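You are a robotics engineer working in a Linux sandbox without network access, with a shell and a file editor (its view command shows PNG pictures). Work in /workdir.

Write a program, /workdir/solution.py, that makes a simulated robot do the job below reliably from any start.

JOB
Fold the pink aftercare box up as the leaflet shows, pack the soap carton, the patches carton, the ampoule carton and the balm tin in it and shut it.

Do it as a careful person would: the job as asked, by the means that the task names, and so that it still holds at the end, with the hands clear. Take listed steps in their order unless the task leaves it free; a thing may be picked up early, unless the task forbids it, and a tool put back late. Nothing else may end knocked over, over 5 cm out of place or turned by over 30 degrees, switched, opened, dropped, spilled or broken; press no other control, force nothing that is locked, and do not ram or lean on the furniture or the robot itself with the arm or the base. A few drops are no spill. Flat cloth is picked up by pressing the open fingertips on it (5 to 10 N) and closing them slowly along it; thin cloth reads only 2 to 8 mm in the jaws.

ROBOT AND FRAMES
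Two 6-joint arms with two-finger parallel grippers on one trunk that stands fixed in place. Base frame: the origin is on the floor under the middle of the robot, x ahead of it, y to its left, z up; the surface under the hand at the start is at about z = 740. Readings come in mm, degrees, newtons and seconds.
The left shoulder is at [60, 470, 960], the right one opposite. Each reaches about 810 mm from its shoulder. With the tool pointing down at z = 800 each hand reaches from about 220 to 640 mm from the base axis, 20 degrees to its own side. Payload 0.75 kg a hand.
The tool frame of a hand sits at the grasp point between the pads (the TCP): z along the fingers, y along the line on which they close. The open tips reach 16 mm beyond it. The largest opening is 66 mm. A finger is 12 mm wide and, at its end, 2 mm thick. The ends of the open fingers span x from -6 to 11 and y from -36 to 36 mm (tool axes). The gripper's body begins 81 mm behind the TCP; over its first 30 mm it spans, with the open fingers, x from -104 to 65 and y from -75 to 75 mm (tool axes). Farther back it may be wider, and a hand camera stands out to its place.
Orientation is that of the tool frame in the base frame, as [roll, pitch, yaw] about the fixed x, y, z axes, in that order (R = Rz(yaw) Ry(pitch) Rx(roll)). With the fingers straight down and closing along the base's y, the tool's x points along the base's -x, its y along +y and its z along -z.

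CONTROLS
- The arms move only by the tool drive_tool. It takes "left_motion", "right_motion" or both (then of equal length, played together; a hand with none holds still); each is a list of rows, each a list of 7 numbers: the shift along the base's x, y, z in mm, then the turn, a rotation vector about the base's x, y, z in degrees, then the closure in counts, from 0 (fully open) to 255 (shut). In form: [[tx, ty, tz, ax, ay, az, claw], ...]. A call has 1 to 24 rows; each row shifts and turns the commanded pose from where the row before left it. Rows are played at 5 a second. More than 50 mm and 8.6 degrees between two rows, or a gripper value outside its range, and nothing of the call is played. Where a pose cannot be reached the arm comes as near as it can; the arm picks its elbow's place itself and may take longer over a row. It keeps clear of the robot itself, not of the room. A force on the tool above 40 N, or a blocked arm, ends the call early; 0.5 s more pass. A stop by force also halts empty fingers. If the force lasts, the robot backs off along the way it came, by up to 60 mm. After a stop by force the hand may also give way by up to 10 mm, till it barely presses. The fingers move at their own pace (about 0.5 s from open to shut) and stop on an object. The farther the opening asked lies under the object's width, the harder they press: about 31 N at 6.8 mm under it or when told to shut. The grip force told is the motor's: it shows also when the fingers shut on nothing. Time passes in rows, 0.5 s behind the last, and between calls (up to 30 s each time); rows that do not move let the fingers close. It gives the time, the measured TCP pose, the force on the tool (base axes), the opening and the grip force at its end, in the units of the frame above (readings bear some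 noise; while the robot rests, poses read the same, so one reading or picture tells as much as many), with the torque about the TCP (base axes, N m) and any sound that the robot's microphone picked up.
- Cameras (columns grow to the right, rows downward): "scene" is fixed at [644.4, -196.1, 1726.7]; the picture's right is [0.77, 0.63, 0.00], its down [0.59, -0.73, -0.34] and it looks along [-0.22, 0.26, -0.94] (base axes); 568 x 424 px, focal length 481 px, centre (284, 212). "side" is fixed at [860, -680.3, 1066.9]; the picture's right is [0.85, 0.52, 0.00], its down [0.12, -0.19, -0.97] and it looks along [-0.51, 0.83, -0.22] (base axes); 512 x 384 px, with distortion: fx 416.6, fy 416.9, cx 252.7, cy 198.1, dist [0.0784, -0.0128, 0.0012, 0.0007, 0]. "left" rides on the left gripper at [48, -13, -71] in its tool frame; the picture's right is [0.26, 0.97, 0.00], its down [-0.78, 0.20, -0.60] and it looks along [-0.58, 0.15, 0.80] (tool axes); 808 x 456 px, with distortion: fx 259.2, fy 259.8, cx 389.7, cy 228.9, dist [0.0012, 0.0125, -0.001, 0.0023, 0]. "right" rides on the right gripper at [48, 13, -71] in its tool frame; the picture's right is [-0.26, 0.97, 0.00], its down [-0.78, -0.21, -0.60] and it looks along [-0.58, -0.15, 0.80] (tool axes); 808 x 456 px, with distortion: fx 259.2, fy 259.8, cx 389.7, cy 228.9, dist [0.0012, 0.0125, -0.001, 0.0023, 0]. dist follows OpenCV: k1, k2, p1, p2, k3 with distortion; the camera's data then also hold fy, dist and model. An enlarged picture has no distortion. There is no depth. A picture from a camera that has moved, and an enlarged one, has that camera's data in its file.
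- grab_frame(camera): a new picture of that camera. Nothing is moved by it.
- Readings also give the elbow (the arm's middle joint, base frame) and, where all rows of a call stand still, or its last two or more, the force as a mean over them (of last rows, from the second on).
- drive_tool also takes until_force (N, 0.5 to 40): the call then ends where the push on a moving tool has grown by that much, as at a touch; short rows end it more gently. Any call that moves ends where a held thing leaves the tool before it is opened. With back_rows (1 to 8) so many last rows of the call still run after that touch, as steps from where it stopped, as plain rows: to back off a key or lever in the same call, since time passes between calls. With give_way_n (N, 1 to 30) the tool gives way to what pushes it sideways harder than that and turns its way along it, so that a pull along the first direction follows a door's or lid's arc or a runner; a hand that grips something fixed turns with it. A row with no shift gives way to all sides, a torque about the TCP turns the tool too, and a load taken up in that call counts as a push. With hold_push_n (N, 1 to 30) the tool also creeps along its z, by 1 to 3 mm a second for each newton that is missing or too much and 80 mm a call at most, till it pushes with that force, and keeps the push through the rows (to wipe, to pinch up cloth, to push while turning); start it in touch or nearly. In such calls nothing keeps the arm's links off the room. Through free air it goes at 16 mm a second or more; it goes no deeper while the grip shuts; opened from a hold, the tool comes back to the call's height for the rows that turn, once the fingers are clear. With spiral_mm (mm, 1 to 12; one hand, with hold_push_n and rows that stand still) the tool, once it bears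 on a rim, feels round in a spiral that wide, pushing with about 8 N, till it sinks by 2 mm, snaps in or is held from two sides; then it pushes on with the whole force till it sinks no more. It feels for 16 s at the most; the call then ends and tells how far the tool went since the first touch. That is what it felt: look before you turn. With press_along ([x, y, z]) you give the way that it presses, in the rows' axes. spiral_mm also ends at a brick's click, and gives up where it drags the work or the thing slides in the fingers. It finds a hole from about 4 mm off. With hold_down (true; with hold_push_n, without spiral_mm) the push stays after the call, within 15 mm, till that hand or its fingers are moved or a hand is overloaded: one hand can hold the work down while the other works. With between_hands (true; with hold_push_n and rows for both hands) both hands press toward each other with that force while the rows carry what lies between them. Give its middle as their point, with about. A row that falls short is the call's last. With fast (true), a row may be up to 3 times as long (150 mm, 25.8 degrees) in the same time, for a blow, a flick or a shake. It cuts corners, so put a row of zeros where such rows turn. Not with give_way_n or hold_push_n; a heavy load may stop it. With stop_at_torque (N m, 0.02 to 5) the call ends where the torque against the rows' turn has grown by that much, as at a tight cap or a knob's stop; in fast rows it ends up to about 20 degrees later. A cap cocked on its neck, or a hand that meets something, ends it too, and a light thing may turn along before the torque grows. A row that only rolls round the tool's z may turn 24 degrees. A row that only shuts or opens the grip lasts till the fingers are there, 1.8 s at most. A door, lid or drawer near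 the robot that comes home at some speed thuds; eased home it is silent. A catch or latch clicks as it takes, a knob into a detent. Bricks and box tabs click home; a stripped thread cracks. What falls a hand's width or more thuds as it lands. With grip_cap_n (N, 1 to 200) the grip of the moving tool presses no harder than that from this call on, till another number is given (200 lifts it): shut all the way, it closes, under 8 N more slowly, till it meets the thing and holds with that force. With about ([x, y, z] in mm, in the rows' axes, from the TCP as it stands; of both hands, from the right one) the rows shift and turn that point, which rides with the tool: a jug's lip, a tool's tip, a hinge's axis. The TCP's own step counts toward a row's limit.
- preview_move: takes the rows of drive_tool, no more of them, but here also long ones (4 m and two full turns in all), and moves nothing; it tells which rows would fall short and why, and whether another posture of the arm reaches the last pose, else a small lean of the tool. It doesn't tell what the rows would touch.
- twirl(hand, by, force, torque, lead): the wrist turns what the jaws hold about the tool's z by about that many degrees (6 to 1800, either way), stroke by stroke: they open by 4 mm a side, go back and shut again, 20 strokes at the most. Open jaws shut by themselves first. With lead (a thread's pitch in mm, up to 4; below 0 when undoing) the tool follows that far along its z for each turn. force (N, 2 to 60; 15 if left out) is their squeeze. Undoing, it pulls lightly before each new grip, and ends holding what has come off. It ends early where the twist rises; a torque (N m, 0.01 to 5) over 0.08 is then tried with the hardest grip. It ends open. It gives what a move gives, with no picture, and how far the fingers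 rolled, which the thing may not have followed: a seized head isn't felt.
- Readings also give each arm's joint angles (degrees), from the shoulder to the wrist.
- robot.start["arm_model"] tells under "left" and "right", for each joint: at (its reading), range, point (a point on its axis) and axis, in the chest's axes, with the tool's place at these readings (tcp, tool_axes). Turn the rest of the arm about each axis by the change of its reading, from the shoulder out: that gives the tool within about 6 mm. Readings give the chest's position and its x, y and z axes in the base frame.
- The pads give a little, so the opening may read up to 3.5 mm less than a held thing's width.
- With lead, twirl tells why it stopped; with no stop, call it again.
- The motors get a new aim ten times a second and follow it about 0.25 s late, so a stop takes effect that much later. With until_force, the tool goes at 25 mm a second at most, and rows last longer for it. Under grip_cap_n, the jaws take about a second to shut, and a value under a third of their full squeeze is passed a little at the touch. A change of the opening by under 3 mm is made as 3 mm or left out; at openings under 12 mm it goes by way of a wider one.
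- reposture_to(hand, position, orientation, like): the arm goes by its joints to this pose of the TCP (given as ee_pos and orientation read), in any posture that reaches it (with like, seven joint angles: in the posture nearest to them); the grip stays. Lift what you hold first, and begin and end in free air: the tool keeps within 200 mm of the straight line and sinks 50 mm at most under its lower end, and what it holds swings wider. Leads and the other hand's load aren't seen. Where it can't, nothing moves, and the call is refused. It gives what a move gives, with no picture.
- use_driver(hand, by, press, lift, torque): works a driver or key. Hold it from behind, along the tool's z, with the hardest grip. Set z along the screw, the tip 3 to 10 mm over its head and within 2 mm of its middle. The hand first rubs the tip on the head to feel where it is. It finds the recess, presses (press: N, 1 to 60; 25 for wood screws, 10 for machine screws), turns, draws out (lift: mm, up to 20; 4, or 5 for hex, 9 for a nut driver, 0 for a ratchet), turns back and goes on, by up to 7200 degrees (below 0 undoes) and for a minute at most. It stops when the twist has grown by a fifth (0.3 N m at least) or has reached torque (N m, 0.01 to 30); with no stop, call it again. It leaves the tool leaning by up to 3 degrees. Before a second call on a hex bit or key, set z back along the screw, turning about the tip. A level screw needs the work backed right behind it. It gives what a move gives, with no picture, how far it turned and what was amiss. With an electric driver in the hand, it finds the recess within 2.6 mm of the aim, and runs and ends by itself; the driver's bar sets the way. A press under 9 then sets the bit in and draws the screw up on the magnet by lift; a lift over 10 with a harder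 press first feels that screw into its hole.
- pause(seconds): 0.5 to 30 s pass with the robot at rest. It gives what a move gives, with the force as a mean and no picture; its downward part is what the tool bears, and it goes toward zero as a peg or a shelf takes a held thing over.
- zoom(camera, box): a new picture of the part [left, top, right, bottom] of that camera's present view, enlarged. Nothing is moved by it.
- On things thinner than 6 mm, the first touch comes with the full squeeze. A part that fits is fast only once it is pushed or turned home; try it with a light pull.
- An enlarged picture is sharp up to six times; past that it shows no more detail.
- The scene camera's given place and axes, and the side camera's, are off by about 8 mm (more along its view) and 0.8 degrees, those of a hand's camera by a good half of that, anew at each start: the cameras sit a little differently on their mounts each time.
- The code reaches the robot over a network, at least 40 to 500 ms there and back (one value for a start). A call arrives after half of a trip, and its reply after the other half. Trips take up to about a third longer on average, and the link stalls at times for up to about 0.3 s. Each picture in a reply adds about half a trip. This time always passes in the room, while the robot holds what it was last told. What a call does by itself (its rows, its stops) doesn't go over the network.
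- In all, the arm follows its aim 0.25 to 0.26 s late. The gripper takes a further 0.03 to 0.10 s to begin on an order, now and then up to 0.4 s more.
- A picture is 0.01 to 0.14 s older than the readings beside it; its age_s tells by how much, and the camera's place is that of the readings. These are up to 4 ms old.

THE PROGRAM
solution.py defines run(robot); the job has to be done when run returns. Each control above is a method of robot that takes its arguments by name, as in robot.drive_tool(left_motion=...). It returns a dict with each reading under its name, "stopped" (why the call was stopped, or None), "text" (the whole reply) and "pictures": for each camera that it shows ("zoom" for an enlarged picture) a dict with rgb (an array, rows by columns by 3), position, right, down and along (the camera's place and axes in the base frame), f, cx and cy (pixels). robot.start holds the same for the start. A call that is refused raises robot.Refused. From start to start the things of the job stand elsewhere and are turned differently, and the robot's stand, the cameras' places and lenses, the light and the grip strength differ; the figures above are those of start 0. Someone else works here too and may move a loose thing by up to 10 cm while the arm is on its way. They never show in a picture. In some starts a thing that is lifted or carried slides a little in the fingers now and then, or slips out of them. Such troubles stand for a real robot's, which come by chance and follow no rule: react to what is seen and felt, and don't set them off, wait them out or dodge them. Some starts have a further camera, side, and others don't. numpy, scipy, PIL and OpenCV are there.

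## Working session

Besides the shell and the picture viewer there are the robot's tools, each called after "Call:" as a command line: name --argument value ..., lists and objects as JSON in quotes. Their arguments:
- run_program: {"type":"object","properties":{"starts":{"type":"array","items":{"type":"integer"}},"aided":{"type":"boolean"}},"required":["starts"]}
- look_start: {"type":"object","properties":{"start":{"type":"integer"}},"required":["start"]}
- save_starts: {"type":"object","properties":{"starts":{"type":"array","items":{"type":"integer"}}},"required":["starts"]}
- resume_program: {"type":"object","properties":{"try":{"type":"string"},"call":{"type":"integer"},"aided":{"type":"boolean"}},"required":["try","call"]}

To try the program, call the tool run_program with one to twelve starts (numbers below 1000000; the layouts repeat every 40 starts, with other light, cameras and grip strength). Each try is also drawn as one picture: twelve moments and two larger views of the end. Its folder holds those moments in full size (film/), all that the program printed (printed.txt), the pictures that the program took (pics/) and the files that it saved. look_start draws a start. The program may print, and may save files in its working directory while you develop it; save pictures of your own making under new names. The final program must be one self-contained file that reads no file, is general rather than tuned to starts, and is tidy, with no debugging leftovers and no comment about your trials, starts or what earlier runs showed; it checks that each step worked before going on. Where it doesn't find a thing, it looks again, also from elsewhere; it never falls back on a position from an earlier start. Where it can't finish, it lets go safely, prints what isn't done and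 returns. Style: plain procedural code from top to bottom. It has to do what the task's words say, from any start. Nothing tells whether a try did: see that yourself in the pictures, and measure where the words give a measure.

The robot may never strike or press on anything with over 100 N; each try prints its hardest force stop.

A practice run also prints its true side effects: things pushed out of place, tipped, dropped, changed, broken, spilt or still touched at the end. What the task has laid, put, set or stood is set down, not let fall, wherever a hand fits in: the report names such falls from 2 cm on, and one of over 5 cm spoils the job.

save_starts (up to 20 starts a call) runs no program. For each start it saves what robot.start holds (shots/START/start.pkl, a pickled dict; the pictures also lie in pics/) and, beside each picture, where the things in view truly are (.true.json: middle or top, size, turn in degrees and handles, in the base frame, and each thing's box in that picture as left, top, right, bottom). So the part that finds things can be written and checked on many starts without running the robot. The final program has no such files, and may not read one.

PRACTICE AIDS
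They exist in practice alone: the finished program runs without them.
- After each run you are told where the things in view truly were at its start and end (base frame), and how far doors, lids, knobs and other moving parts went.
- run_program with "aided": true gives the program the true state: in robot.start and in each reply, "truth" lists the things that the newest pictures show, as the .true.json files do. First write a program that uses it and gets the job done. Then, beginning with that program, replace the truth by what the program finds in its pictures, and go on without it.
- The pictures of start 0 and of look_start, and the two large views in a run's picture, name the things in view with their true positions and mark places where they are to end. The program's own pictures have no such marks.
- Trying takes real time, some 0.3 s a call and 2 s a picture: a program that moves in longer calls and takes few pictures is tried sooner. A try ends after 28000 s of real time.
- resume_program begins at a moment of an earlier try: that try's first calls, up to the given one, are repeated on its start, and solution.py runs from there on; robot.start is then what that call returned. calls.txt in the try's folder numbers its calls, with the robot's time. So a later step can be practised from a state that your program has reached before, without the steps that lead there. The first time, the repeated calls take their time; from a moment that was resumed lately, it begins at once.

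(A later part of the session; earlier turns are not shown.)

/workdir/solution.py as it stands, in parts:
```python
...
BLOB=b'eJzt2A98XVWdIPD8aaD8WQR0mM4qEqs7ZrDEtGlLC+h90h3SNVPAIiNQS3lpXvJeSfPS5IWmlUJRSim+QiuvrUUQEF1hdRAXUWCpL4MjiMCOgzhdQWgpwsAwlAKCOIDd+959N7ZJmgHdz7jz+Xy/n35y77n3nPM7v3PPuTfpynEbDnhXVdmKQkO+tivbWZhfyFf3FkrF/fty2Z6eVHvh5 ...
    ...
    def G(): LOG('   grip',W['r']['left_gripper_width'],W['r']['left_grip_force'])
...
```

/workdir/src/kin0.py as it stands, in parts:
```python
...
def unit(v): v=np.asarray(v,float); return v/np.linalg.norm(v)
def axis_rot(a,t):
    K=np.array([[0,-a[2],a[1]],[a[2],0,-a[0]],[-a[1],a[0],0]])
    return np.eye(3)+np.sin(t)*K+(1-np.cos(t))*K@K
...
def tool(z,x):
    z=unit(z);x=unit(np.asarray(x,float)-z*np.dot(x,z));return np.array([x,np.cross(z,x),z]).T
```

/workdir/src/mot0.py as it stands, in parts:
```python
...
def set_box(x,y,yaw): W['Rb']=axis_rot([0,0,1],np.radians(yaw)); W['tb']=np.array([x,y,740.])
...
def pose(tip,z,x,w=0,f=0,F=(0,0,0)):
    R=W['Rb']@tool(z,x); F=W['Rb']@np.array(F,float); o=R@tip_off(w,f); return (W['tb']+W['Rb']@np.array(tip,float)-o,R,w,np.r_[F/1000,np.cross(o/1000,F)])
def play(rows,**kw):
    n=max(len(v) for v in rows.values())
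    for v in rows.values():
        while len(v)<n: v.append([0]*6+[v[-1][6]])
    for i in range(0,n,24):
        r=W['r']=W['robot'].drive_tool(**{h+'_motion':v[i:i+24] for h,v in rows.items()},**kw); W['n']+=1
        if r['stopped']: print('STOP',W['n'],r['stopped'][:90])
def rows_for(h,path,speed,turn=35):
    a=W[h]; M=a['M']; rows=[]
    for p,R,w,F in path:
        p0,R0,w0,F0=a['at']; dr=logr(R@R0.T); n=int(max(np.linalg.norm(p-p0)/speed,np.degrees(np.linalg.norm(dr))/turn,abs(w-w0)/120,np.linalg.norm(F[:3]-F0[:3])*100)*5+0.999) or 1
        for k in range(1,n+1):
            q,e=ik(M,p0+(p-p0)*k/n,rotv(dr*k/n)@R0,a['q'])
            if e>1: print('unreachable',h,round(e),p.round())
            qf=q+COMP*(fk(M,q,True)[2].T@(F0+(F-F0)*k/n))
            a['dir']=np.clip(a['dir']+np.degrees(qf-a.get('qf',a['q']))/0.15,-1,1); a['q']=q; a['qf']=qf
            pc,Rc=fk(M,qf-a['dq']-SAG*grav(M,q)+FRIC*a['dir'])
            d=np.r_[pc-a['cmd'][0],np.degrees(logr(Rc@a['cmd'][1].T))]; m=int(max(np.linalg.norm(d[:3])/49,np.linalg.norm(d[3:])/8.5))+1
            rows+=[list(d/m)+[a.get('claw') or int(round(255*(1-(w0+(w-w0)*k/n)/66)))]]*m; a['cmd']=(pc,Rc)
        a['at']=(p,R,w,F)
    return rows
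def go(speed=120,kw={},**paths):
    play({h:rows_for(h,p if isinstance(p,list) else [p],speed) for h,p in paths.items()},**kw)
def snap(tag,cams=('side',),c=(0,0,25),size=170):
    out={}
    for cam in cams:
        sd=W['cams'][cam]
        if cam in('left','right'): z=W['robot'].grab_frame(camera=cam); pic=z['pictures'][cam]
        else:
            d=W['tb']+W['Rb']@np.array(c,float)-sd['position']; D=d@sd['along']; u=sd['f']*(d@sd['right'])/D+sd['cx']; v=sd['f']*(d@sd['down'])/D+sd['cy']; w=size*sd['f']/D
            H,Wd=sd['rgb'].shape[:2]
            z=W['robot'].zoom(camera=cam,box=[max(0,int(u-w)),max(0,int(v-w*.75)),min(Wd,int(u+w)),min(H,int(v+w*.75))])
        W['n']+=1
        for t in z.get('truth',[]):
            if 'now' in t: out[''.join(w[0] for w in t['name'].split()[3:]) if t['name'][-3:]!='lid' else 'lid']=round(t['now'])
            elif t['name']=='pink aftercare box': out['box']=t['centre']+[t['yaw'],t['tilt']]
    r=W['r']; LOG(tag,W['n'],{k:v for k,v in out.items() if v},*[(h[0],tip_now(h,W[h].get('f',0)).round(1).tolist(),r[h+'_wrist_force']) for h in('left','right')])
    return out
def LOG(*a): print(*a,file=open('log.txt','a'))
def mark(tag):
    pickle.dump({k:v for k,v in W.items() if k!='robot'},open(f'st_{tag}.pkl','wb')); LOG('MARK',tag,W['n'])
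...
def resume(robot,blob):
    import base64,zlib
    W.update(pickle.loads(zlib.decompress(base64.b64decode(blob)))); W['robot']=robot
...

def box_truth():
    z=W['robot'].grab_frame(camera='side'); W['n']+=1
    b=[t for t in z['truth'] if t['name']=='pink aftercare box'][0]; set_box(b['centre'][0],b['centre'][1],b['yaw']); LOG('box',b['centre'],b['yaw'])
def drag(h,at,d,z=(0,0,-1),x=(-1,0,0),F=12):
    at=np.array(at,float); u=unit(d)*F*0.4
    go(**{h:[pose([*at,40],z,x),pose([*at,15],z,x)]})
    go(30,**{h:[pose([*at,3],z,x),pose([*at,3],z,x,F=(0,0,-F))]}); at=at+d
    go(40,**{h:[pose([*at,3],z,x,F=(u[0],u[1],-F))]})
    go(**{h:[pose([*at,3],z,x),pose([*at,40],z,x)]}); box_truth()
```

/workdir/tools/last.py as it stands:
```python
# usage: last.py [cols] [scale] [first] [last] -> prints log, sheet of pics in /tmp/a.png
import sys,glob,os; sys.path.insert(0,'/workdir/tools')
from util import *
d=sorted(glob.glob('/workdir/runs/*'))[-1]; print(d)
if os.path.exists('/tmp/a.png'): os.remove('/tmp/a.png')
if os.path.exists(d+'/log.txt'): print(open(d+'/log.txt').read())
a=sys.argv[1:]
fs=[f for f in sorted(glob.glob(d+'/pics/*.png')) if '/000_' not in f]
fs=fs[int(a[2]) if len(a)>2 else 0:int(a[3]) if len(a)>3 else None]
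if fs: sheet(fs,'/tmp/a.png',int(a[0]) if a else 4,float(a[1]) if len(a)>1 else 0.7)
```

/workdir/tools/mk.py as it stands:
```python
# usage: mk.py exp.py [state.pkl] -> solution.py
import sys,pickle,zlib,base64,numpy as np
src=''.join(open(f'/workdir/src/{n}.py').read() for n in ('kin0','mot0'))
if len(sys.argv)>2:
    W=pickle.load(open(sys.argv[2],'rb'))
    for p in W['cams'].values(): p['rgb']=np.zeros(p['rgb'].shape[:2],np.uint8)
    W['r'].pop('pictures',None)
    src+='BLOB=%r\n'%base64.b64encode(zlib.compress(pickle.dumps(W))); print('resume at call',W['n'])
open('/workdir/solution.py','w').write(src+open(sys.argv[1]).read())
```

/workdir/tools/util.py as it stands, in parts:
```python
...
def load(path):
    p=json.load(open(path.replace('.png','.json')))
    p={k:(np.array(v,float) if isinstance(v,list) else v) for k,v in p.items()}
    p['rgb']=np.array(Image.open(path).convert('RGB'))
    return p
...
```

Call:
resume_program --try "017_start5" --call 38 --aided true

```text
start 5: the program ran to its end; ended at 81 s after 18 calls; force stops 0; side effects: none; picture: runs/018_start5/film.png
truly, at the start (base frame, mm): pink aftercare box middle [338.0, 89.0, 741.0], turned -21.0 degrees; soap carton middle [477.0, -87.0, 758.0], turned -48.0 degrees; pink aftercare box inside top [339.0, 91.0, 743.0], turned -21.0 degrees; patches carton middle [626.0, -88.0, 757.0], turned -48.0 degrees; ampoule carton middle [559.0, -13.0, 757.0], turned -48.0 degrees; balm tin middle [544.0, -161.0, 757.0], turned -48.0 degrees; pink aftercare box back wall middle [371.0, 176.0, 741.0], turned to -0.0 degrees (shut 90.0, open 0.0); pink aftercare box front wall middle [306.0, 3.0, 741.0], turned to -0.0 degrees (shut 90.0, open 0.0); pink aftercare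 box left side middle [233.0, 129.0, 741.0], turned to -0.0 degrees (shut 90.0, open 0.0); pink aftercare box right side middle [443.0, 50.0, 741.0], turned to -0.0 degrees (shut 90.0, open 0.0); pink aftercare box left back ear middle [266.0, 215.0, 741.0], turned to 0.0 degrees (shut 90.0, open 0.0); pink aftercare box wall top middle [295.0, -24.0, 741.0], turned to -0.0 degrees (shut 90.0, open 0.0); pink aftercare box right back ear middle [475.0, 136.0, 741.0], turned to 0.0 degrees (shut 90.0, open 0.0); pink aftercare box left front ear middle [201.0, 42.0, 741.0], turned to -0.0 degrees (shut 90.0, open 0.0); pink aftercare box right front ear middle [410.0, -37.0, 741.0], turned to -0.0 degrees (shut 90.0, open 0.0); pink aftercare box inner wall middle [285.0, -51.0, 741.0], turned to -0.0 degrees (shut 90.0, open 0.0)
truly, at the end (base frame, mm): pink aftercare box middle [326.0, 120.0, 742.0], turned -20.0 degrees; soap carton middle [480.0, -94.0, 758.0], turned -46.0 degrees; pink aftercare box inside top [326.0, 122.0, 743.0], turned -20.0 degrees; patches carton middle [628.0, -90.0, 757.0], turned -46.0 degrees; ampoule carton middle [559.0, -18.0, 757.0], turned -46.0 degrees; balm tin middle [549.0, -166.0, 757.0], turned -46.0 degrees; pink aftercare box right side middle [431.0, 82.0, 747.0], turned to 11.4 degrees (shut 90.0, open 0.0); pink aftercare box right front ear middle [399.0, -5.0, 747.0], turned to 0.0 degrees (shut 90.0, open 0.0); pink aftercare box right back ear middle [462.0, 168.0, 747.0], turned to 0.1 degrees (shut 90.0, open 0.0); pink aftercare box front wall middle [294.0, 34.0, 742.0], turned to 0.1 degrees (shut 90.0, open 0.0); pink aftercare box back wall middle [358.0, 207.0, 742.0], turned to 0.0 degrees (shut 90.0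, open 0.0); pink aftercare box wall top middle [284.0, 7.0, 742.0], turned to -0.0 degrees (shut 90.0, open 0.0); pink aftercare box inner wall middle [274.0, -20.0, 742.0], turned to -0.0 degrees (shut 90.0, open 0.0); pink aftercare box left side middle [220.0, 159.0, 742.0], turned to 0.0 degrees (shut 90.0, open 0.0); pink aftercare box right lid wing middle [483.0, 256.0, 742.0], turned to 0.0 degrees (shut 90.0, open 0.0); pink aftercare box left front ear middle [189.0, 72.0, 742.0], turned to 0.0 degrees (shut 90.0, open 0.0)
truly, parts that move: pink aftercare box back wall turns from 90 (shut) to 0 (open) degrees: -0 at the start, -0 to -0 on the way, 0 at the end; pink aftercare box front wall turns from 90 (shut) to 0 (open) degrees: -0 at the start, -0 to 0.1 on the way, 0.1 at the end; pink aftercare box left side turns from 90 (shut) to 0 (open) degrees: -0 at the start, -0 to -0 on the way, 0 at the end; pink aftercare box right side turns from 90 (shut) to 0 (open) degrees: -0 at the start, -0 to 30.3 on the way, 11.4 at the end; pink aftercare box left back ear turns from 90 (shut) to 0 (open) degrees: 0 at the start, 0 to 0 on the way, 0 at the end; pink aftercare box wall top turns from 90 (shut) to 0 (open) degrees: -0 at the start, -0 to -0 on the way, -0 at the end; pink aftercare box right back ear turns from 90 (shut) to 0 (open) degrees: 0 at the start, 0 to 0.1 on the way, 0.1 at the end; pink aftercare box left front ear turns from 90 (shut) to 0 (open) degrees: -0 at the start, -0 to -0 on the way, 0 at the end
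```

```bash
cd /workdir && python3 tools/last.py 4 0.55 2
```

```text
/workdir/runs/018_start5
down 41 {'box': [329.0, 118.0, 742.0, -22.0, 0]} ('l', [78.2, 1.2, 1.8], [-2.9, 0.3, 26.3]) ('r', [135.2, -340.1, 233.2], [5.0, 3.2, 0.9])
   grip 58.4 7.1
8 44 {'box': [327.0, 119.0, 741.0, -21.0, 0], 'rs': 13} ('l', [77.7, 2.7, 1.3], [8.9, -7.7, 11.8]) ('r', [135.1, -340.1, 233.2], [4.7, 3.2, -0.4])
   grip 57.4 4.4
16 46 {'box': [326.0, 119.0, 741.0, -21.0, 0], 'rs': 21} ('l', [77.0, 3.2, 1.3], [7.8, -6.5, 13.0]) ('r', [135.1, -340.1, 233.2], [5.1, 3.1, 1.0])
   grip 56.8 6.1
24 48 {'box': [326.0, 119.0, 741.0, -20.0, 0], 'rs': 30} ('l', [76.8, 3.5, 1.5], [7.3, -7.0, 13.4]) ('r', [135.1, -340.1, 233.2], [5.3, 3.5, 1.4])
   grip 55.8 4.9
32 50 {'box': [332.0, 117.0, 741.0, -20.0, 0], 'rs': 11} ('l', [84.3, 4.2, 1.6], [-1.0, 0.4, 6.5]) ('r', [135.1, -340.1, 233.2], [4.7, 3.1, 0.9])
   grip 0.0 0.0
45 52 {'box': [331.0, 119.0, 741.0, -20.0, 0], 'rs': 11} ('l', [82.5, 5.8, 1.6], [2.6, -3.5, 7.3]) ('r', [135.1, -340.1, 233.2], [5.4, 2.4, 1.5])
   grip 0.0 0.1
MARK p 52
open 54 {'box': [326.0, 121.0, 741.0, -20.0, 0], 'rs': 11} ('l', [77.3, 5.6, 2.4], [-2.0, 3.5, 6.7]) ('r', [135.1, -340.1, 233.2], [5.6, 3.3, 0.2])
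off 56 {'box': [326.0, 120.0, 742.0, -20.0, 0], 'rs': 11} ('l', [49.7, 1.0, 39.7], [3.5, -4.2, -4.9]) ('r', [135.1, -340.1, 233.2], [4.7, 3.4, 1.0])
```

View /tmp/a.png

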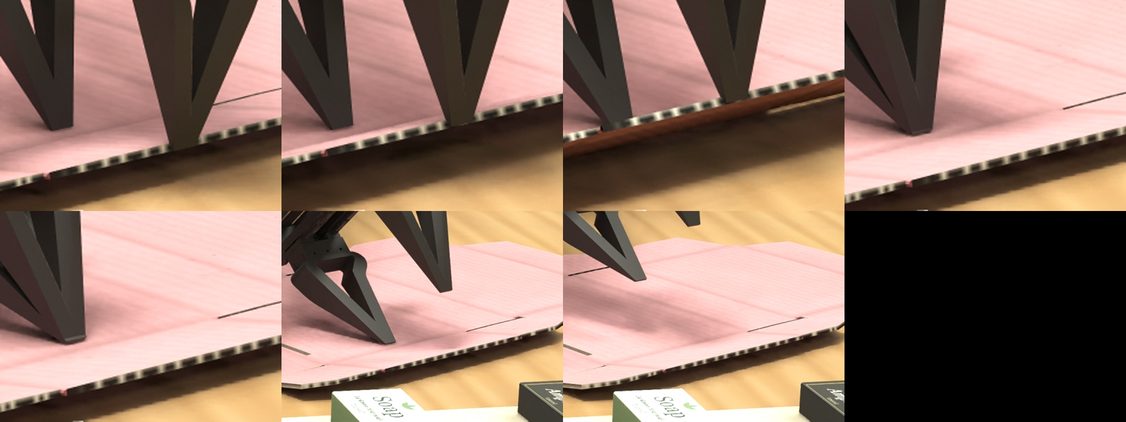

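```bash
cd /workdir
cat > exp/e2.py <<'E'
def toward(h,tip,b):
    u=W['Rb'].T@(W['tb']-[60,470 if h=='left' else -470,740])+tip; u[2]=0; u=unit(u); b=np.radians(b)
    return u*np.sin(b)-[0,0,np.cos(b)],-u
def pin(h,at,b,F=14):
    tip=np.array([*at,2.5+5*np.sin(np.radians(b))]); z,x=toward(h,tip,b); W[h]['f']=0
    go(**{h:[pose(tip+[0,0,80],z,x),pose(tip+[0,0,12],z,x)]}); go(30,**{h:[pose(tip,z,x),pose(tip,z,x,F=(0,0,-F))]}); W[h]['pin']=(pose(tip,z,x),pose(tip+[0,0,90],z,x))
def unpin(h): go(**{h:list(W[h]['pin'])})
def run(robot):
    resume(robot,BLOB); W['left']['f']=0
    D=[0,0,-1]; X=[-1,0,0]; c=np.array([0,-65,0]); p=np.array([-127,195,0.])
    go(left=[pose(p+[-10,0,40],D,X),pose(p+[-10,0,12],D,X)]); go(30,left=[pose(p+[-10,0,0],D,X,F=(0,0,-3))])
    go(60,left=[pose(c+axis_rot([0,0,1],np.radians(-a))@(p-c),D,axis_rot([0,0,1],np.radians(-a))@X,F=(2,0,-3)) for a in (0,8,16,24)])
    go(left=pose(c+axis_rot([0,0,1],np.radians(-22))@(p-c)+[0,0,50],D,X)); box_truth()
    drag('left',(0,30),(W['Rb'].T@([390,135,740]-W['tb']))[:2]); mark('canon')
    z=[np.sin(.6),0,-np.cos(.6)]; x=[0,-1,0]; f=int(np.sign(-tool(z,x)[2,1])); W['left']['f']=f
    def P(t,r,F=(0,0,0),dx=0): t=np.radians(t); return pose([-86.5+dx-r*np.cos(t)-1.2*np.sin(t),15,1.2+r*np.sin(t)-1.2*np.cos(t)],z,x,66,f,F)
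    go(left=pose([-145,15,80],z,x,66,f))
    pin('right',(35,-20),35)
    go(left=pose([-145,15,12],z,x,66,f)); go(30,left=[P(0,58),P(0,58,(0,0,-4))]); snap('down',('side','left'),(-90,0,25),130)
    go(20,left=[P(0,50,(5,0,-3),5)]); snap('in',('left',)); mark('in')
    go(40,left=[P(0,50,(5,0,1),5),P(10,50,(5,0,2),5),P(20,50,(5,0,2),5),P(30,48,(4,0,2),5)]); snap(30,('side','left'),(-90,0,25),130)
    go(40,left=[P(45,43,(3,0,2),5),P(60,39,(2,0,1),5),P(75,38,(2,0,0),5),P(90,38,(2,0,0),5)]); snap(90,('side','left'),(-90,0,25),130)
    go(40,left=[P(60,38,(0,0,0),5),P(60,60,(0,0,0),5)]); snap('rel',('side',),(-90,0,25),130)
    go(40,left=[P(60,38,(0,0,0),5),P(90,38,(2,0,0),5),P(112,38,(2,0,-1),5)]); snap(112,('side',),(-90,0,25),130)
    go(40,left=[P(80,38,(0,0,0),5),P(75,100,(0,0,0),5)]); snap('rel',('side','left'),(-90,0,25),130); mark('ls')
E
python3 tools/mk.py exp/e2.py runs/017_start5/st_clear.pkl
```

```text
resume at call 38
```

Call:
resume_program --try "017_start5" --call 38 --aided true

```text
start 5: the program ran to its end; ended at 101 s after 32 calls; force stops 1, the hardest at 53 N; side effects: care box is still touched; picture: runs/019_start5/film.png
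truly, at the start (base frame, mm): pink aftercare box middle [338.0, 89.0, 741.0], turned -21.0 degrees; soap carton middle [477.0, -87.0, 758.0], turned -48.0 degrees; pink aftercare box inside top [339.0, 91.0, 743.0], turned -21.0 degrees; patches carton middle [626.0, -88.0, 757.0], turned -48.0 degrees; ampoule carton middle [559.0, -13.0, 757.0], turned -48.0 degrees; balm tin middle [544.0, -161.0, 757.0], turned -48.0 degrees; pink aftercare box back wall middle [371.0, 176.0, 741.0], turned to -0.0 degrees (shut 90.0, open 0.0); pink aftercare box front wall middle [306.0, 3.0, 741.0], turned to -0.0 degrees (shut 90.0, open 0.0); pink aftercare box left side middle [233.0, 129.0, 741.0], turned to -0.0 degrees (shut 90.0, open 0.0); pink aftercare box right side middle [443.0, 50.0, 741.0], turned to -0.0 degrees (shut 90.0, open 0.0); pink aftercare box left back ear middle [266.0, 215.0, 741.0], turned to 0.0 degrees (shut 90.0, open 0.0); pink aftercare box wall top middle [295.0, -24.0, 741.0], turned to -0.0 degrees (shut 90.0, open 0.0); pink aftercare box right back ear middle [475.0, 136.0, 741.0], turned to 0.0 degrees (shut 90.0, open 0.0); pink aftercare box left front ear middle [201.0, 42.0, 741.0], turned to -0.0 degrees (shut 90.0, open 0.0); pink aftercare box right front ear middle [410.0, -37.0, 741.0], turned to -0.0 degrees (shut 90.0, open 0.0); pink aftercare box inner wall middle [285.0, -51.0, 741.0], turned to -0.0 degrees (shut 90.0, open 0.0)
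truly, at the end (base frame, mm): pink aftercare box middle [329.0, 119.0, 741.0], turned -22.0 degrees; soap carton middle [480.0, -94.0, 758.0], turned -46.0 degrees; pink aftercare box inside top [330.0, 120.0, 743.0], turned -22.0 degrees; patches carton middle [628.0, -90.0, 757.0], turned -46.0 degrees; ampoule carton middle [559.0, -18.0, 757.0], turned -46.0 degrees; balm tin middle [549.0, -166.0, 757.0], turned -46.0 degrees; pink aftercare box front wall middle [295.0, 33.0, 741.0], turned to 0.0 degrees (shut 90.0, open 0.0); pink aftercare box right side middle [433.0, 77.0, 742.0], turned to 0.1 degrees (shut 90.0, open 0.0); pink aftercare box right front ear middle [399.0, -9.0, 742.0], turned to 0.0 degrees (shut 90.0, open 0.0); pink aftercare box wall top middle [284.0, 6.0, 742.0], turned to -0.0 degrees (shut 90.0, open 0.0); pink aftercare box back wall middle [363.0, 204.0, 741.0], turned to 0.0 degrees (shut 90.0, open 0.0); pink aftercare box inner wall middle [274.0, -20.0, 742.0], turned to -0.0 degrees (shut 90.0, open 0.0); pink aftercare box right back ear middle [467.0, 162.0, 742.0], turned to 0.0 degrees (shut 90.0, open 0.0); pink aftercare box left side middle [225.0, 160.0, 742.0], turned to 0.0 degrees (shut 90.0, open 0.0); pink aftercare box left front ear middle [191.0, 74.0, 742.0], turned to 0.0 degrees (shut 90.0, open 0.0); pink aftercare box left back ear middle [259.0, 245.0, 742.0], turned to 0.0 degrees (shut 90.0, open 0.0)
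truly, parts that move: pink aftercare box back wall turns from 90 (shut) to 0 (open) degrees: -0 at the start, -0 to -0 on the way, 0 at the end; pink aftercare box front wall turns from 90 (shut) to 0 (open) degrees: -0 at the start, -0 to -0 on the way, 0 at the end; pink aftercare box left side turns from 90 (shut) to 0 (open) degrees: -0 at the start, -0 to -0 on the way, 0 at the end; pink aftercare box right side turns from 90 (shut) to 0 (open) degrees: -0 at the start, -0 to 0.1 on the way, 0.1 at the end; pink aftercare box left back ear turns from 90 (shut) to 0 (open) degrees: 0 at the start, 0 to 0 on the way, 0 at the end; pink aftercare box wall top turns from 90 (shut) to 0 (open) degrees: -0 at the start, -0 to -0 on the way, -0 at the end; pink aftercare box right back ear turns from 90 (shut) to 0 (open) degrees: 0 at the start, 0 to 0 on the way, 0 at the end; pink aftercare box left front ear turns from 90 (shut) to 0 (open) degrees: -0 at the start, -0 to -0 on the way, 0 at the end
STOP 41 stopped in row 3 (left hand): the force on the tool passed its limit at 53 N (the readings
unreachable left 44 [218. 182. 852.]
unreachable left 85 [218. 182. 852.]
unreachable left 120 [218. 182. 784.]
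unreachable left 158 [218. 182. 784.]
unreachable left 196 [218. 182. 784.]
unreachable left 202 [218. 182. 772.]
unreachable left 209 [218. 182. 772.]
unreachable left 215 [218. 182. 772.]
unreachable left 215 [218. 182. 772.]
unreachable left 215 [218. 182. 772.]
unreachable left 214 [231. 177. 772.]
unreachable left 212 [231. 177. 772.]
unreachable left 210 [231. 177. 772.]
unreachable left 208 [231. 177. 772.]
unreachable left 208 [231. 177. 772.]
unreachable left 208 [231. 177. 772.]
unreachable left 201 [231. 176. 781.]
unreachable left 194 [231. 176. 781.]
unreachable left 186 [233. 176. 789.]
unreachable left 179 [233. 176. 789.]
unreachable left 171 [238. 174. 796.]
unreachable left 164 [238. 174. 796.]
unreachable left 155 [248. 170. 803.]
unreachable left 146 [248. 170. 803.]
unreachable left 140 [258. 166. 806.]
unreachable left 133 [258. 166. 806.]
unreachable left 128 [267. 162. 809.]
unreachable left 122 [267. 162. 809.]
unreachable left 117 [276. 158. 811.]
unreachable left 112 [276. 158. 811.]
unreachable left 120 [258. 165. 805.]
unreachable left 127 [258. 165. 805.]
unreachable left 135 [258. 165. 805.]
unreachable left 126 [248. 170. 824.]
unreachable left 118 [248. 170. 824.]
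unreachable left 110 [248. 170. 824.]
unreachable left 118 [258. 165. 805.]
unreachable left 126 [258. 165. 805.]
unreachable left 135 [258. 165. 805.]
unreachable left 127 [276. 158. 811.]
unreachable left 120 [276. 158. 811.]
unreachable left 112 [276. 158. 811.]
unreachable left 109 [289. 153. 809.]
unreachable left 105 [289. 153. 809.]
unreachable left 110 [270. 161. 810.]
unreachable left 114 [270. 161. 810.]
unreachable left 118 [270. 161. 810.]
unreachable left 107 [252. 168. 869.]
unreachable left 97 [252. 168. 869.]
unreachable left 87 [252. 168. 869.]
unreachable left 77 [252. 168. 869.]
unreachable left 67 [252. 168. 869.]
unreachable left 58 [252. 168. 869.]
unreachable left 49 [252. 168. 869.]
unreachable left 41 [252. 168. 869.]
```

```bash
cd /workdir && python3 tools/last.py 4 0.5 2
```

```text
/workdir/runs/019_start5
box [329.0, 118.0, 742.0] -22.0
box [329.0, 118.0, 742.0] -22.0
MARK canon 48
down 55 {'box': [329.0, 119.0, 741.0, -22.0, 0]} ('l', [-158.5, 19.8, 75.8], [3.4, 0.8, 22.0]) ('r', [35.3, -17.0, 6.1], [0.6, 0.9, 17.9])
in 57 {'box': [329.0, 119.0, 741.0, -22.0, 0]} ('l', [-150.1, 23.9, 67.4], [-2.0, 3.7, 3.1]) ('r', [35.3, -17.0, 6.1], [1.0, 1.5, 18.7])
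MARK in 57
30 60 {'box': [329.0, 119.0, 741.0, -22.0, 0]} ('l', [-139.2, 10.3, 97.3], [0.3, -2.7, -3.7]) ('r', [35.3, -17.1, 6.1], [0.2, 1.2, 18.0])
90 63 {'box': [329.0, 119.0, 741.0, -22.0, 0]} ('l', [-106.8, 8.5, 104.0], [-2.9, 3.5, 0.8]) ('r', [35.3, -17.1, 6.1], [0.1, 0.7, 17.2])
rel 65 {'box': [329.0, 119.0, 741.0, -22.0, 0]} ('l', [-137.7, 7.7, 121.3], [2.6, -3.6, -1.1]) ('r', [35.3, -17.1, 6.1], [0.6, 0.7, 19.1])
112 67 {'box': [329.0, 119.0, 741.0, -22.0, 0]} ('l', [-93.0, 7.2, 100.5], [-3.4, 4.2, 1.2]) ('r', [35.3, -17.1, 6.1], [-0.6, 1.7, 18.5])
rel 70 {'box': [329.0, 119.0, 741.0, -22.0, 0]} ('l', [-129.9, -5.4, 170.1], [4.1, -4.2, -0.5]) ('r', [35.4, -17.2, 6.1], [1.2, 1.0, 18.3])
MARK ls 70
```

View /tmp/a.png

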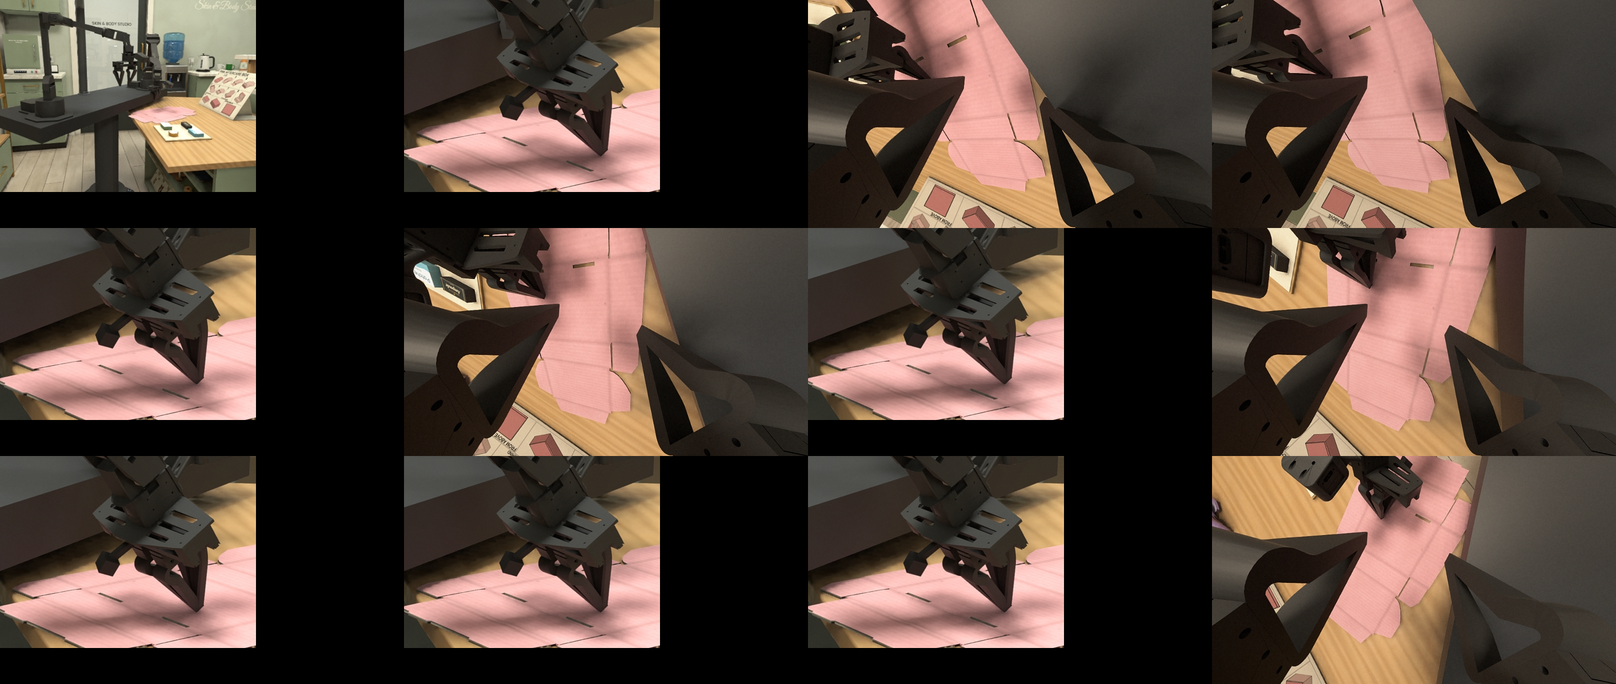

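```bash
cd /workdir && grep -h "stopped in row" -r runs/019_start5/printed.txt | head -2; python3 - <<'E'
import pickle,numpy as np
S=pickle.load(open('shots/5/start.pkl','rb'))
print(np.array(S['arm_model']['left']['range']).tolist(), S['arm_model']['left']['at'])
E
python3 - <<'E'
import re
s=open('/workdir/src/mot0.py').read()
s=s.replace("if r['stopped']: print('STOP',W['n'],r['stopped'][:90])","if r['stopped'] and not kw.get('until_force'): raise Abort('STOP %d %s'%(W['n'],r['stopped'][:300]))")
s=s.replace("if e>1: print('unreachable',h,round(e),p.round())","if e>1: raise Abort('unreachable %s %d %s %s'%(h,e,p.round(),np.degrees(q).round()))")
s="class Abort(Exception): pass\n"+s+'''
def toward(h,tip,b):
    u=W['Rb'].T@(W['tb']-[60,470 if h=='left' else -470,740])+tip; u[2]=0; u=unit(u); b=np.radians(b)
    return u*np.sin(b)-[0,0,np.cos(b)],-u
def pin(h,at,b,F=14,zx=None,top=2.5):
    tip=np.array([*at,top+5*np.sin(np.radians(b))]); z,x=zx or toward(h,tip,b); W[h]['f']=0
    go(**{h:[pose(tip+[0,0,80],z,x),pose(tip+[0,0,12],z,x)]}); go(25,**{h:[pose(tip,z,x),pose(tip,z,x,F=(0,0,-F))]}); W[h]['pin']=(pose(tip,z,x),pose(tip+[0,0,90],z,x))
def unpin(h): go(**{h:list(W[h]['pin'])})
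def park(h,x=330,y=250,z=1000): go(200,**{h:(np.array([x,y*(1 if h=='left' else -1),z],float),tool([0,0,-1],[-1,0,0]),W[h]['at'][2],np.zeros(6))})
def run(robot):
    try: main(robot)
    except Abort as e: print(e); LOG(e)
'''
s=s.replace("        if cam in('left','right'): z=","        if W.get('dry'): continue\n        if cam in('left','right'): z=")
s=s.replace("def box_truth():\n","def box_truth(dry=None):\n    if W.get('dry'): return dry and set_box(*dry)\n")
s=s.replace("    at=np.array(at,float); u=unit(d)*F*0.4","    at=np.array(at,float); u=unit(d)*F*0.4; tb=W['tb']+W['Rb']@[*d,0]")
s=s.replace("pose([*at,40],z,x)]}); box_truth()","pose([*at,40],z,x)]}); W['tb']=tb; box_truth()")
s=s.replace("            d=np.r_[pc-a['cmd'][0]","            if 'check' in W: W['check'](h,q,w0+(w-w0)*k/n)\n            d=np.r_[pc-a['cmd'][0]")
open('/workdir/src/mot0.py','w').write(s)
E
cat > tools/dry.py <<'E'
# dry run of solution.py experiment: reach, wrist pitch, clearances (platform, table, other hand)
import sys,numpy as np,pickle,os
from scipy.spatial.distance import cdist
os.chdir('/tmp'); G={}; exec(open('/workdir/solution.py').read(),G); W=G['W']
def boxpts(x,y,z,s=10):
    g=np.meshgrid(*[np.linspace(a,b,max(2,int((b-a)/s)+2)) for a,b in (x,y,z)]); return np.stack([k.ravel() for k in g],1)
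def body(h):
    s=13 if h=='right' else -13
    return np.vstack([boxpts((-22,20),(-75,75),(-95,-70)),boxpts((40,59),(s-12,s+12),(-88,-68)),boxpts((-117,-63),(-28,28),(-135,-94),14),boxpts((-65,30),(-35,35),(-200,-95),20)])
def fingers(w):
    P=[]
    for z,x0,x1,t in ((16,-2.5,7.5,2),(0,-9,10,9),(-15,-15,14,16),(-30,-22,18,23),(-47,-28,27,26),(-65,-20,20,26)):
        for f in (1,-1):
            for x in np.linspace(x0,x1,4):
                for y in (0,t): P.append([x,f*(w/2+y),z])
    return np.array(P)
B={h:body(h) for h in('left','right')}; cur={}; worst={}
def check(h,q,w):
    p,R,J,P=G['fk'](W[h]['M'],q,True); b=B[h]@R.T+p; f=fingers(w)@R.T+p
    arm=np.linspace(P[2],P[4],12); cur[h]=(np.vstack([b,f]),arm); a=cur[h][0]
    m={h[0]+'pitch':abs(np.degrees(q[4])),h[0]+'reach':600-np.linalg.norm(P[4]-P[1]),h[0]+'table':b[:,2].min()-740,h[0]+'plat':np.hypot(np.maximum(a[:,0]-190,0),np.maximum(a[:,2]-833,0)).min(),
       h[0]+'lim':np.degrees(np.minimum(q-W[h]['M']['range'][:,0],W[h]['M']['range'][:,1]-q).min())}
    o=cur.get('left' if h=='right' else 'right')
    if o: m['hands']=min(cdist(a,o[0]).min(),cdist(a,o[1]).min()-30,cdist(arm,o[0]).min()-30,cdist(arm,o[1]).min()-60)
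    for k,v in m.items(): worst[k]=min(worst.get(k,1e9),v)
LIM=dict(pitch=12,reach=15,table=15,plat=20,lim=10,hands=25)
class Fake:
    start=pickle.load(open('/workdir/shots/%s/start.pkl'%(sys.argv[1] if len(sys.argv)>1 else 5),'rb'))
    def drive_tool(s,**k):
        bad={k:round(v) for k,v in worst.items() if v<LIM[k if k=='hands' else k[1:]]}; worst.clear()
        if bad: print('  call',W['n']+1,bad)
        return {**W['r'],'stopped':None}
    def reposture_to(s,**k): return W['r']
res=G['resume']
def resume(r,b):
    res(r,b); W.update(dry=True,check=check)
    for h in('left','right'): check(h,W[h]['q'],W[h]['at'][2])
    worst.clear()
G['resume']=resume; G['LOG']=lambda *a:print(a[0],end=' '); G['mark']=lambda t:None
W.update(dry=True,check=check); G['run'](Fake()); print()
E
cat > exp/e2.py <<'E'
def main(robot):
    resume(robot,BLOB); W['left']['f']=0
    drag('left',(0,30),(25,15))
    D=[0,0,-1]; X=[-1,0,0]; c=np.array([0,-65,0]); p=np.array([-127,195,0.])
    go(left=[pose(p+[-10,0,40],D,X),pose(p+[-10,0,12],D,X)]); snap('hover',()); go(15,left=[pose(p+[-10,0,0.5],D,X)]); snap('down',('left',))
    go(60,left=[pose(c+axis_rot([0,0,1],np.radians(-a))@(p-c)+[0,0,0.5],D,axis_rot([0,0,1],np.radians(-a))@X,F=(1,0,-1)) for a in (0,8,16,24)])
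    go(left=pose(c+axis_rot([0,0,1],np.radians(-22))@(p-c)+[0,0,50],D,X)); box_truth((380,110,-45))
    drag('left',(0,30),(W['Rb'].T@([360,105,740]-W['tb']))[:2]); mark('canon')
    b=np.radians(14); z=[np.sin(b),0,-np.cos(b)]; x=[0,-1,0]; f=int(np.sign(-tool(z,x)[2,1])); W['left']['f']=f
    def P(t,r,F=(0,0,0),dx=0): t=np.radians(t); return pose([-86.5+dx-r*np.cos(t)-1.2*np.sin(t),15,1.2+r*np.sin(t)-1.2*np.cos(t)],z,x,40,f,F)
    go(left=pose([-145,15,80],z,x,40,f))
    pin('right',(35,-20),28)
    go(left=pose([-145,15,12],z,x,40,f)); go(20,left=[P(0,58),P(0,58,(0,0,-3))]); snap('down',('side','left'),(-90,0,25),130)
    go(20,left=[P(0,50,(5,0,-3),5)]); snap('in',('left',)); mark('in')
    go(40,left=[P(0,50,(5,0,1),5),P(10,50,(5,0,2),5),P(20,50,(5,0,2),5),P(30,49,(5,0,2),5),P(45,46,(3,0,2),5),P(60,39,(2,0,1),5),P(75,38,(2,0,0),5),P(90,38,(2,0,0),5)]); snap(90,('side','left'),(-90,0,25),130)
    go(40,left=[P(60,38,(0,0,0),5),P(60,60,(0,0,0),5)]); snap('rel',('side',),(-90,0,25),130)
    go(40,left=[P(60,38,(0,0,0),5),P(90,38,(2,0,0),5),P(112,38,(2,0,-1),5)]); snap(112,('side',),(-90,0,25),130)
    go(40,left=[P(80,38,(0,0,0),5),P(75,100,(0,0,0),5)]); snap('rel',('side','left'),(-90,0,25),130); mark('ls')
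E
python3 tools/mk.py exp/e2.py runs/017_start5/st_clear.pkl && python3 tools/dry.py
```

```text
STOP 41 stopped in row 3 (left hand): the force on the tool passed its limit at 53 N (the readings
[[-175.0, 175.0], [-104.0, 70.0], [0.0, 0.0], [2.0, 178.0], [-175.0, 175.0], [-105.0, 126.0], [-175.0, 175.0]] [52.85, 21.69, 0.0, 62.73, 0.03, 97.08, 52.49]
resume at call 38
hover down   call 54 {'lplat': 12}
  call 55 {'lplat': 9}
down   call 56 {'lplat': 12}
in   call 57 {'lplat': 19, 'hands': 9}
90   call 58 {'hands': 15}
rel   call 59 {'hands': 4}
112   call 60 {'hands': 3}
rel 
```

```bash
cd /workdir && sed -i "s/pin('right',(35,-20),28)/pin('right',(65,-25),28)/; s/\[360,105,740\]/[372,116,740]/" exp/e2.py && python3 tools/mk.py exp/e2.py runs/017_start5/st_clear.pkl && python3 tools/dry.py
```

```text
resume at call 38
hover down down in 90 rel 112 rel 
```

Call:
resume_program --try "017_start5" --call 38 --aided true

```text
start 5: the program ran to its end; ended at 73 s after 9 calls; force stops 1, the hardest at 45 N; side effects: none; picture: runs/020_start5/film.png
truly, at the start (base frame, mm): pink aftercare box middle [338.0, 89.0, 741.0], turned -21.0 degrees; soap carton middle [477.0, -87.0, 758.0], turned -48.0 degrees; pink aftercare box inside top [339.0, 91.0, 743.0], turned -21.0 degrees; patches carton middle [626.0, -88.0, 757.0], turned -48.0 degrees; ampoule carton middle [559.0, -13.0, 757.0], turned -48.0 degrees; balm tin middle [544.0, -161.0, 757.0], turned -48.0 degrees; pink aftercare box back wall middle [371.0, 176.0, 741.0], turned to -0.0 degrees (shut 90.0, open 0.0); pink aftercare box front wall middle [306.0, 3.0, 741.0], turned to -0.0 degrees (shut 90.0, open 0.0); pink aftercare box left side middle [233.0, 129.0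, 741.0], turned to -0.0 degrees (shut 90.0, open 0.0); pink aftercare box right side middle [443.0, 50.0, 741.0], turned to -0.0 degrees (shut 90.0, open 0.0); pink aftercare box left back ear middle [266.0, 215.0, 741.0], turned to 0.0 degrees (shut 90.0, open 0.0); pink aftercare box wall top middle [295.0, -24.0, 741.0], turned to -0.0 degrees (shut 90.0, open 0.0); pink aftercare box right back ear middle [475.0, 136.0, 741.0], turned to 0.0 degrees (shut 90.0, open 0.0); pink aftercare box left front ear middle [201.0, 42.0, 741.0], turned to -0.0 degrees (shut 90.0, open 0.0); pink aftercare box right front ear middle [410.0, -37.0, 741.0], turned to -0.0 degrees (shut 90.0, open 0.0); pink aftercare box inner wall middle [285.0, -51.0, 741.0], turned to -0.0 degrees (shut 90.0, open 0.0)
truly, at the end (base frame, mm): pink aftercare box middle [360.0, 121.0, 742.0], turned -21.0 degrees; soap carton middle [480.0, -94.0, 758.0], turned -46.0 degrees; pink aftercare box inside top [361.0, 123.0, 743.0], turned -21.0 degrees; patches carton middle [628.0, -90.0, 757.0], turned -46.0 degrees; ampoule carton middle [559.0, -18.0, 757.0], turned -46.0 degrees; balm tin middle [549.0, -166.0, 757.0], turned -46.0 degrees; pink aftercare box left lid wing middle [331.0, 327.0, 742.0], turned to 0.0 degrees (shut 90.0, open 0.0); pink aftercare box left back ear middle [289.0, 247.0, 742.0], turned to 0.0 degrees (shut 90.0, open 0.0); pink aftercare box lid middle [424.0, 288.0, 741.0], turned to 0.0 degrees (shut 90.0, open 0.0); pink aftercare box lid flap middle [454.0, 365.0, 741.0], turned to 0.0 degrees (shut 90.0, open 0.0); pink aftercare box back wall middle [393.0, 207.0, 742.0], turned to -0.0 degrees (shut 90.0, open 0.0); pink aftercare box left side middle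 [256.0, 161.0, 742.0], turned to 0.0 degrees (shut 90.0, open 0.0); pink aftercare box right lid wing middle [520.0, 255.0, 742.0], turned to 0.0 degrees (shut 90.0, open 0.0); pink aftercare box right back ear middle [498.0, 167.0, 742.0], turned to 0.0 degrees (shut 90.0, open 0.0); pink aftercare box left front ear middle [223.0, 75.0, 742.0], turned to 0.0 degrees (shut 90.0, open 0.0); pink aftercare box right side middle [465.0, 81.0, 742.0], turned to 0.1 degrees (shut 90.0, open 0.0)
truly, parts that move: pink aftercare box back wall turns from 90 (shut) to 0 (open) degrees: -0 at the start, -0 to -0 on the way, -0 at the end; pink aftercare box front wall turns from 90 (shut) to 0 (open) degrees: -0 at the start, -0 to -0 on the way, 0 at the end; pink aftercare box left side turns from 90 (shut) to 0 (open) degrees: -0 at the start, -0 to -0 on the way, 0 at the end; pink aftercare box right side turns from 90 (shut) to 0 (open) degrees: -0 at the start, -0 to 0.1 on the way, 0.1 at the end; pink aftercare box left back ear turns from 90 (shut) to 0 (open) degrees: 0 at the start, 0 to 0 on the way, 0 at the end; pink aftercare box wall top turns from 90 (shut) to 0 (open) degrees: -0 at the start, -0 to -0 on the way, 0 at the end; pink aftercare box right back ear turns from 90 (shut) to 0 (open) degrees: 0 at the start, 0 to 0 on the way, 0 at the end; pink aftercare box left front ear turns from 90 (shut) to 0 (open) degrees: -0 at the start, -0 to -0 on the way, 0 at the end
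STOP 47 stopped in row 4 (left hand): the force on the tool passed its limit at 45 N (the readings are from after the stop); the commanded pose is now the measured one
```

```bash
cd /workdir && python3 tools/last.py 4 0.5 4
```

```text
/workdir/runs/020_start5
box [360.0, 121.0, 742.0] -21.0
hover 44 {} ('l', [-139.8, 194.8, 9.8], [1.5, -1.4, 0.3]) ('r', [101.4, -356.3, 233.2], [4.0, 3.5, 1.9])
down 46 {'box': [360.0, 121.0, 742.0, -21.0, 0]} ('l', [-139.7, 195.3, -1.2], [-0.5, -0.3, 7.8]) ('r', [101.3, -356.3, 233.2], [5.4, 3.5, 1.4])
STOP 47 stopped in row 4 (left hand): the force on the tool passed its limit at 45 N (the readings are from after the stop); the commanded pose is now the measured one
```

View /tmp/a.png

```text
The path /tmp/a.png does not exist. Please provide a valid path.
```

```bash
cd /workdir
cat >> src/mot0.py <<'E'
def shift2(x,y,yaw,N=11):
    at={'right':np.array([30,-30,5.]),'left':np.array([0,190,2.5])}; zx={'right':toward('right',at['right'],28),'left':toward('left',at['left'],0)}
    def P(h,up=0,F=(0,0,0)): return pose(at[h]+[0,0,up],*zx[h],F=F)
    go(**{h:[P(h,60),P(h,12)] for h in at}); go(25,**{h:[P(h),P(h,0,(0,0,-N))] for h in at})
    R0,t0=W['Rb'],W['tb']; y0=np.degrees(np.arctan2(R0[1,0],R0[0,0])); paths={h:[] for h in at}; n=int(max(abs(yaw-y0)/3,np.hypot(x-t0[0],y-t0[1])/8))+2
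    set_box(x,y,yaw); d={h:W['Rb'].T@(W['tb']-t0)+at[h]-W['Rb'].T@R0@at[h] for h in at}; a=np.radians(yaw-y0)
    F={h:0.4*N*d[h]/np.hypot(np.linalg.norm(d[h]),a*100)+s*0.4*N*a*100/np.hypot(np.linalg.norm(d[h]),a*100)*np.array([0.9,0,0])+[0,0,-N] for h,s in(('right',1),('left',-1))}
    for k in [0,0,0]+list(np.linspace(0,1,n)):
        set_box(t0[0]+(x-t0[0])*k,t0[1]+(y-t0[1])*k,y0+(yaw-y0)*k)
        for h in at: paths[h].append(P(h,0,F[h]))
    go(100,**paths); go(**{h:[P(h),P(h,50)] for h in at}); box_truth()
E
cat > exp/e2.py <<'E'
def main(robot):
    resume(robot,BLOB); W['left']['f']=0
    shift2(372,116,-45); shift2(372,116,-45); mark('canon')
    b=np.radians(14); z=[np.sin(b),0,-np.cos(b)]; x=[0,-1,0]; f=int(np.sign(-tool(z,x)[2,1])); W['left']['f']=f
    def P(t,r,F=(0,0,0),dx=-5): t=np.radians(t); return pose([-86.5+dx-r*np.cos(t)-1.2*np.sin(t),15,1.2+r*np.sin(t)-1.2*np.cos(t)],z,x,40,f,F)
    go(left=pose([-141,15,80],z,x,40,f))
    pin('right',(65,-25),28,12); tip=np.array([65,-25,4.8]); zx=toward('right',tip,28)
    go(left=pose([-141,15,12],z,x,40,f)); go(20,left=[P(0,50),P(0,50,(0,0,-4))]); snap('down',('side','left'),(-90,0,25),130)
    go(20,left=[P(0,50,(3,0,-4))],right=[pose(tip+[-7,0,0],*zx,F=(-8,0,-12)),pose(tip+[-7,0,0],*zx,F=(-8,0,-12)),pose(tip+[-5,0,0],*zx,F=(-5,0,-12))]); snap('in',('left',)); mark('in')
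    go(40,left=[P(0,50,(6,0,0)),P(10,50,(6,0,2)),P(20,50,(6,0,2)),P(30,49,(6,0,2)),P(45,46,(4,0,2)),P(60,39,(2,0,1)),P(75,38,(2,0,0)),P(90,38,(2,0,0))]); snap(90,('side','left'),(-90,0,25),130)
    go(40,left=[P(60,38),P(60,60)],right=[pose(tip+[-5,0,0],*zx,F=(-2,0,-12))]); snap('rel',('side',),(-90,0,25),130)
    go(40,left=[P(60,38),P(90,38,(2,0,0)),P(112,38,(2,0,-1))]); snap(112,('side',),(-90,0,25),130)
    go(40,left=[P(80,38),P(75,100)]); snap('rel',('side','left'),(-90,0,25),130); mark('ls')
E
python3 tools/mk.py exp/e2.py runs/017_start5/st_clear.pkl && python3 tools/dry.py
```

```text
resume at call 38
  call 39 {'hands': -8}<string>:133: RuntimeWarning: invalid value encountered in divide
<string>:133: RuntimeWarning: invalid value encountered in scalar divide
numpy/linalg/_linalg.py:2431: RuntimeWarning: invalid value encountered in det
  r = _umath_linalg.det(a, signature=signature)
Traceback (most recent call last):
  File "/workdir/tools/dry.py", line 40, in <module>
    W.update(dry=True,check=check); G['run'](Fake()); print()
                                    ~~~~~~~~^^^^^^^^
  File "<string>", line 125, in run
  File "<string>", line 141, in main
  File "<string>", line 137, in shift2
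  File "<string>", line 74, in go
  File "<string>", line 69, in rows_for
  File "<string>", line 5, in logr
  File "scipy/spatial/transform/_rotation.pyx", line 1159, in scipy.spatial.transform._rotation.Rotation.from_matrix
numpy.linalg.LinAlgError: SVD did not converge
```

```bash
cd /workdir && python3 - <<'E'
s=open('/workdir/src/mot0.py').read()
s=s.replace("go(**{h:[P(h,60),P(h,12)] for h in at});","go(left=P('left',60)); go(**{h:[P(h,60),P(h,12)] for h in at});").replace("a=np.radians(yaw-y0)\n","a=np.radians(yaw-y0)+1e-6\n")
open('/workdir/src/mot0.py','w').write(s)
E
python3 tools/mk.py exp/e2.py runs/017_start5/st_clear.pkl && python3 tools/dry.py
```

```text
resume at call 38
down in 90 rel 112 rel 
```

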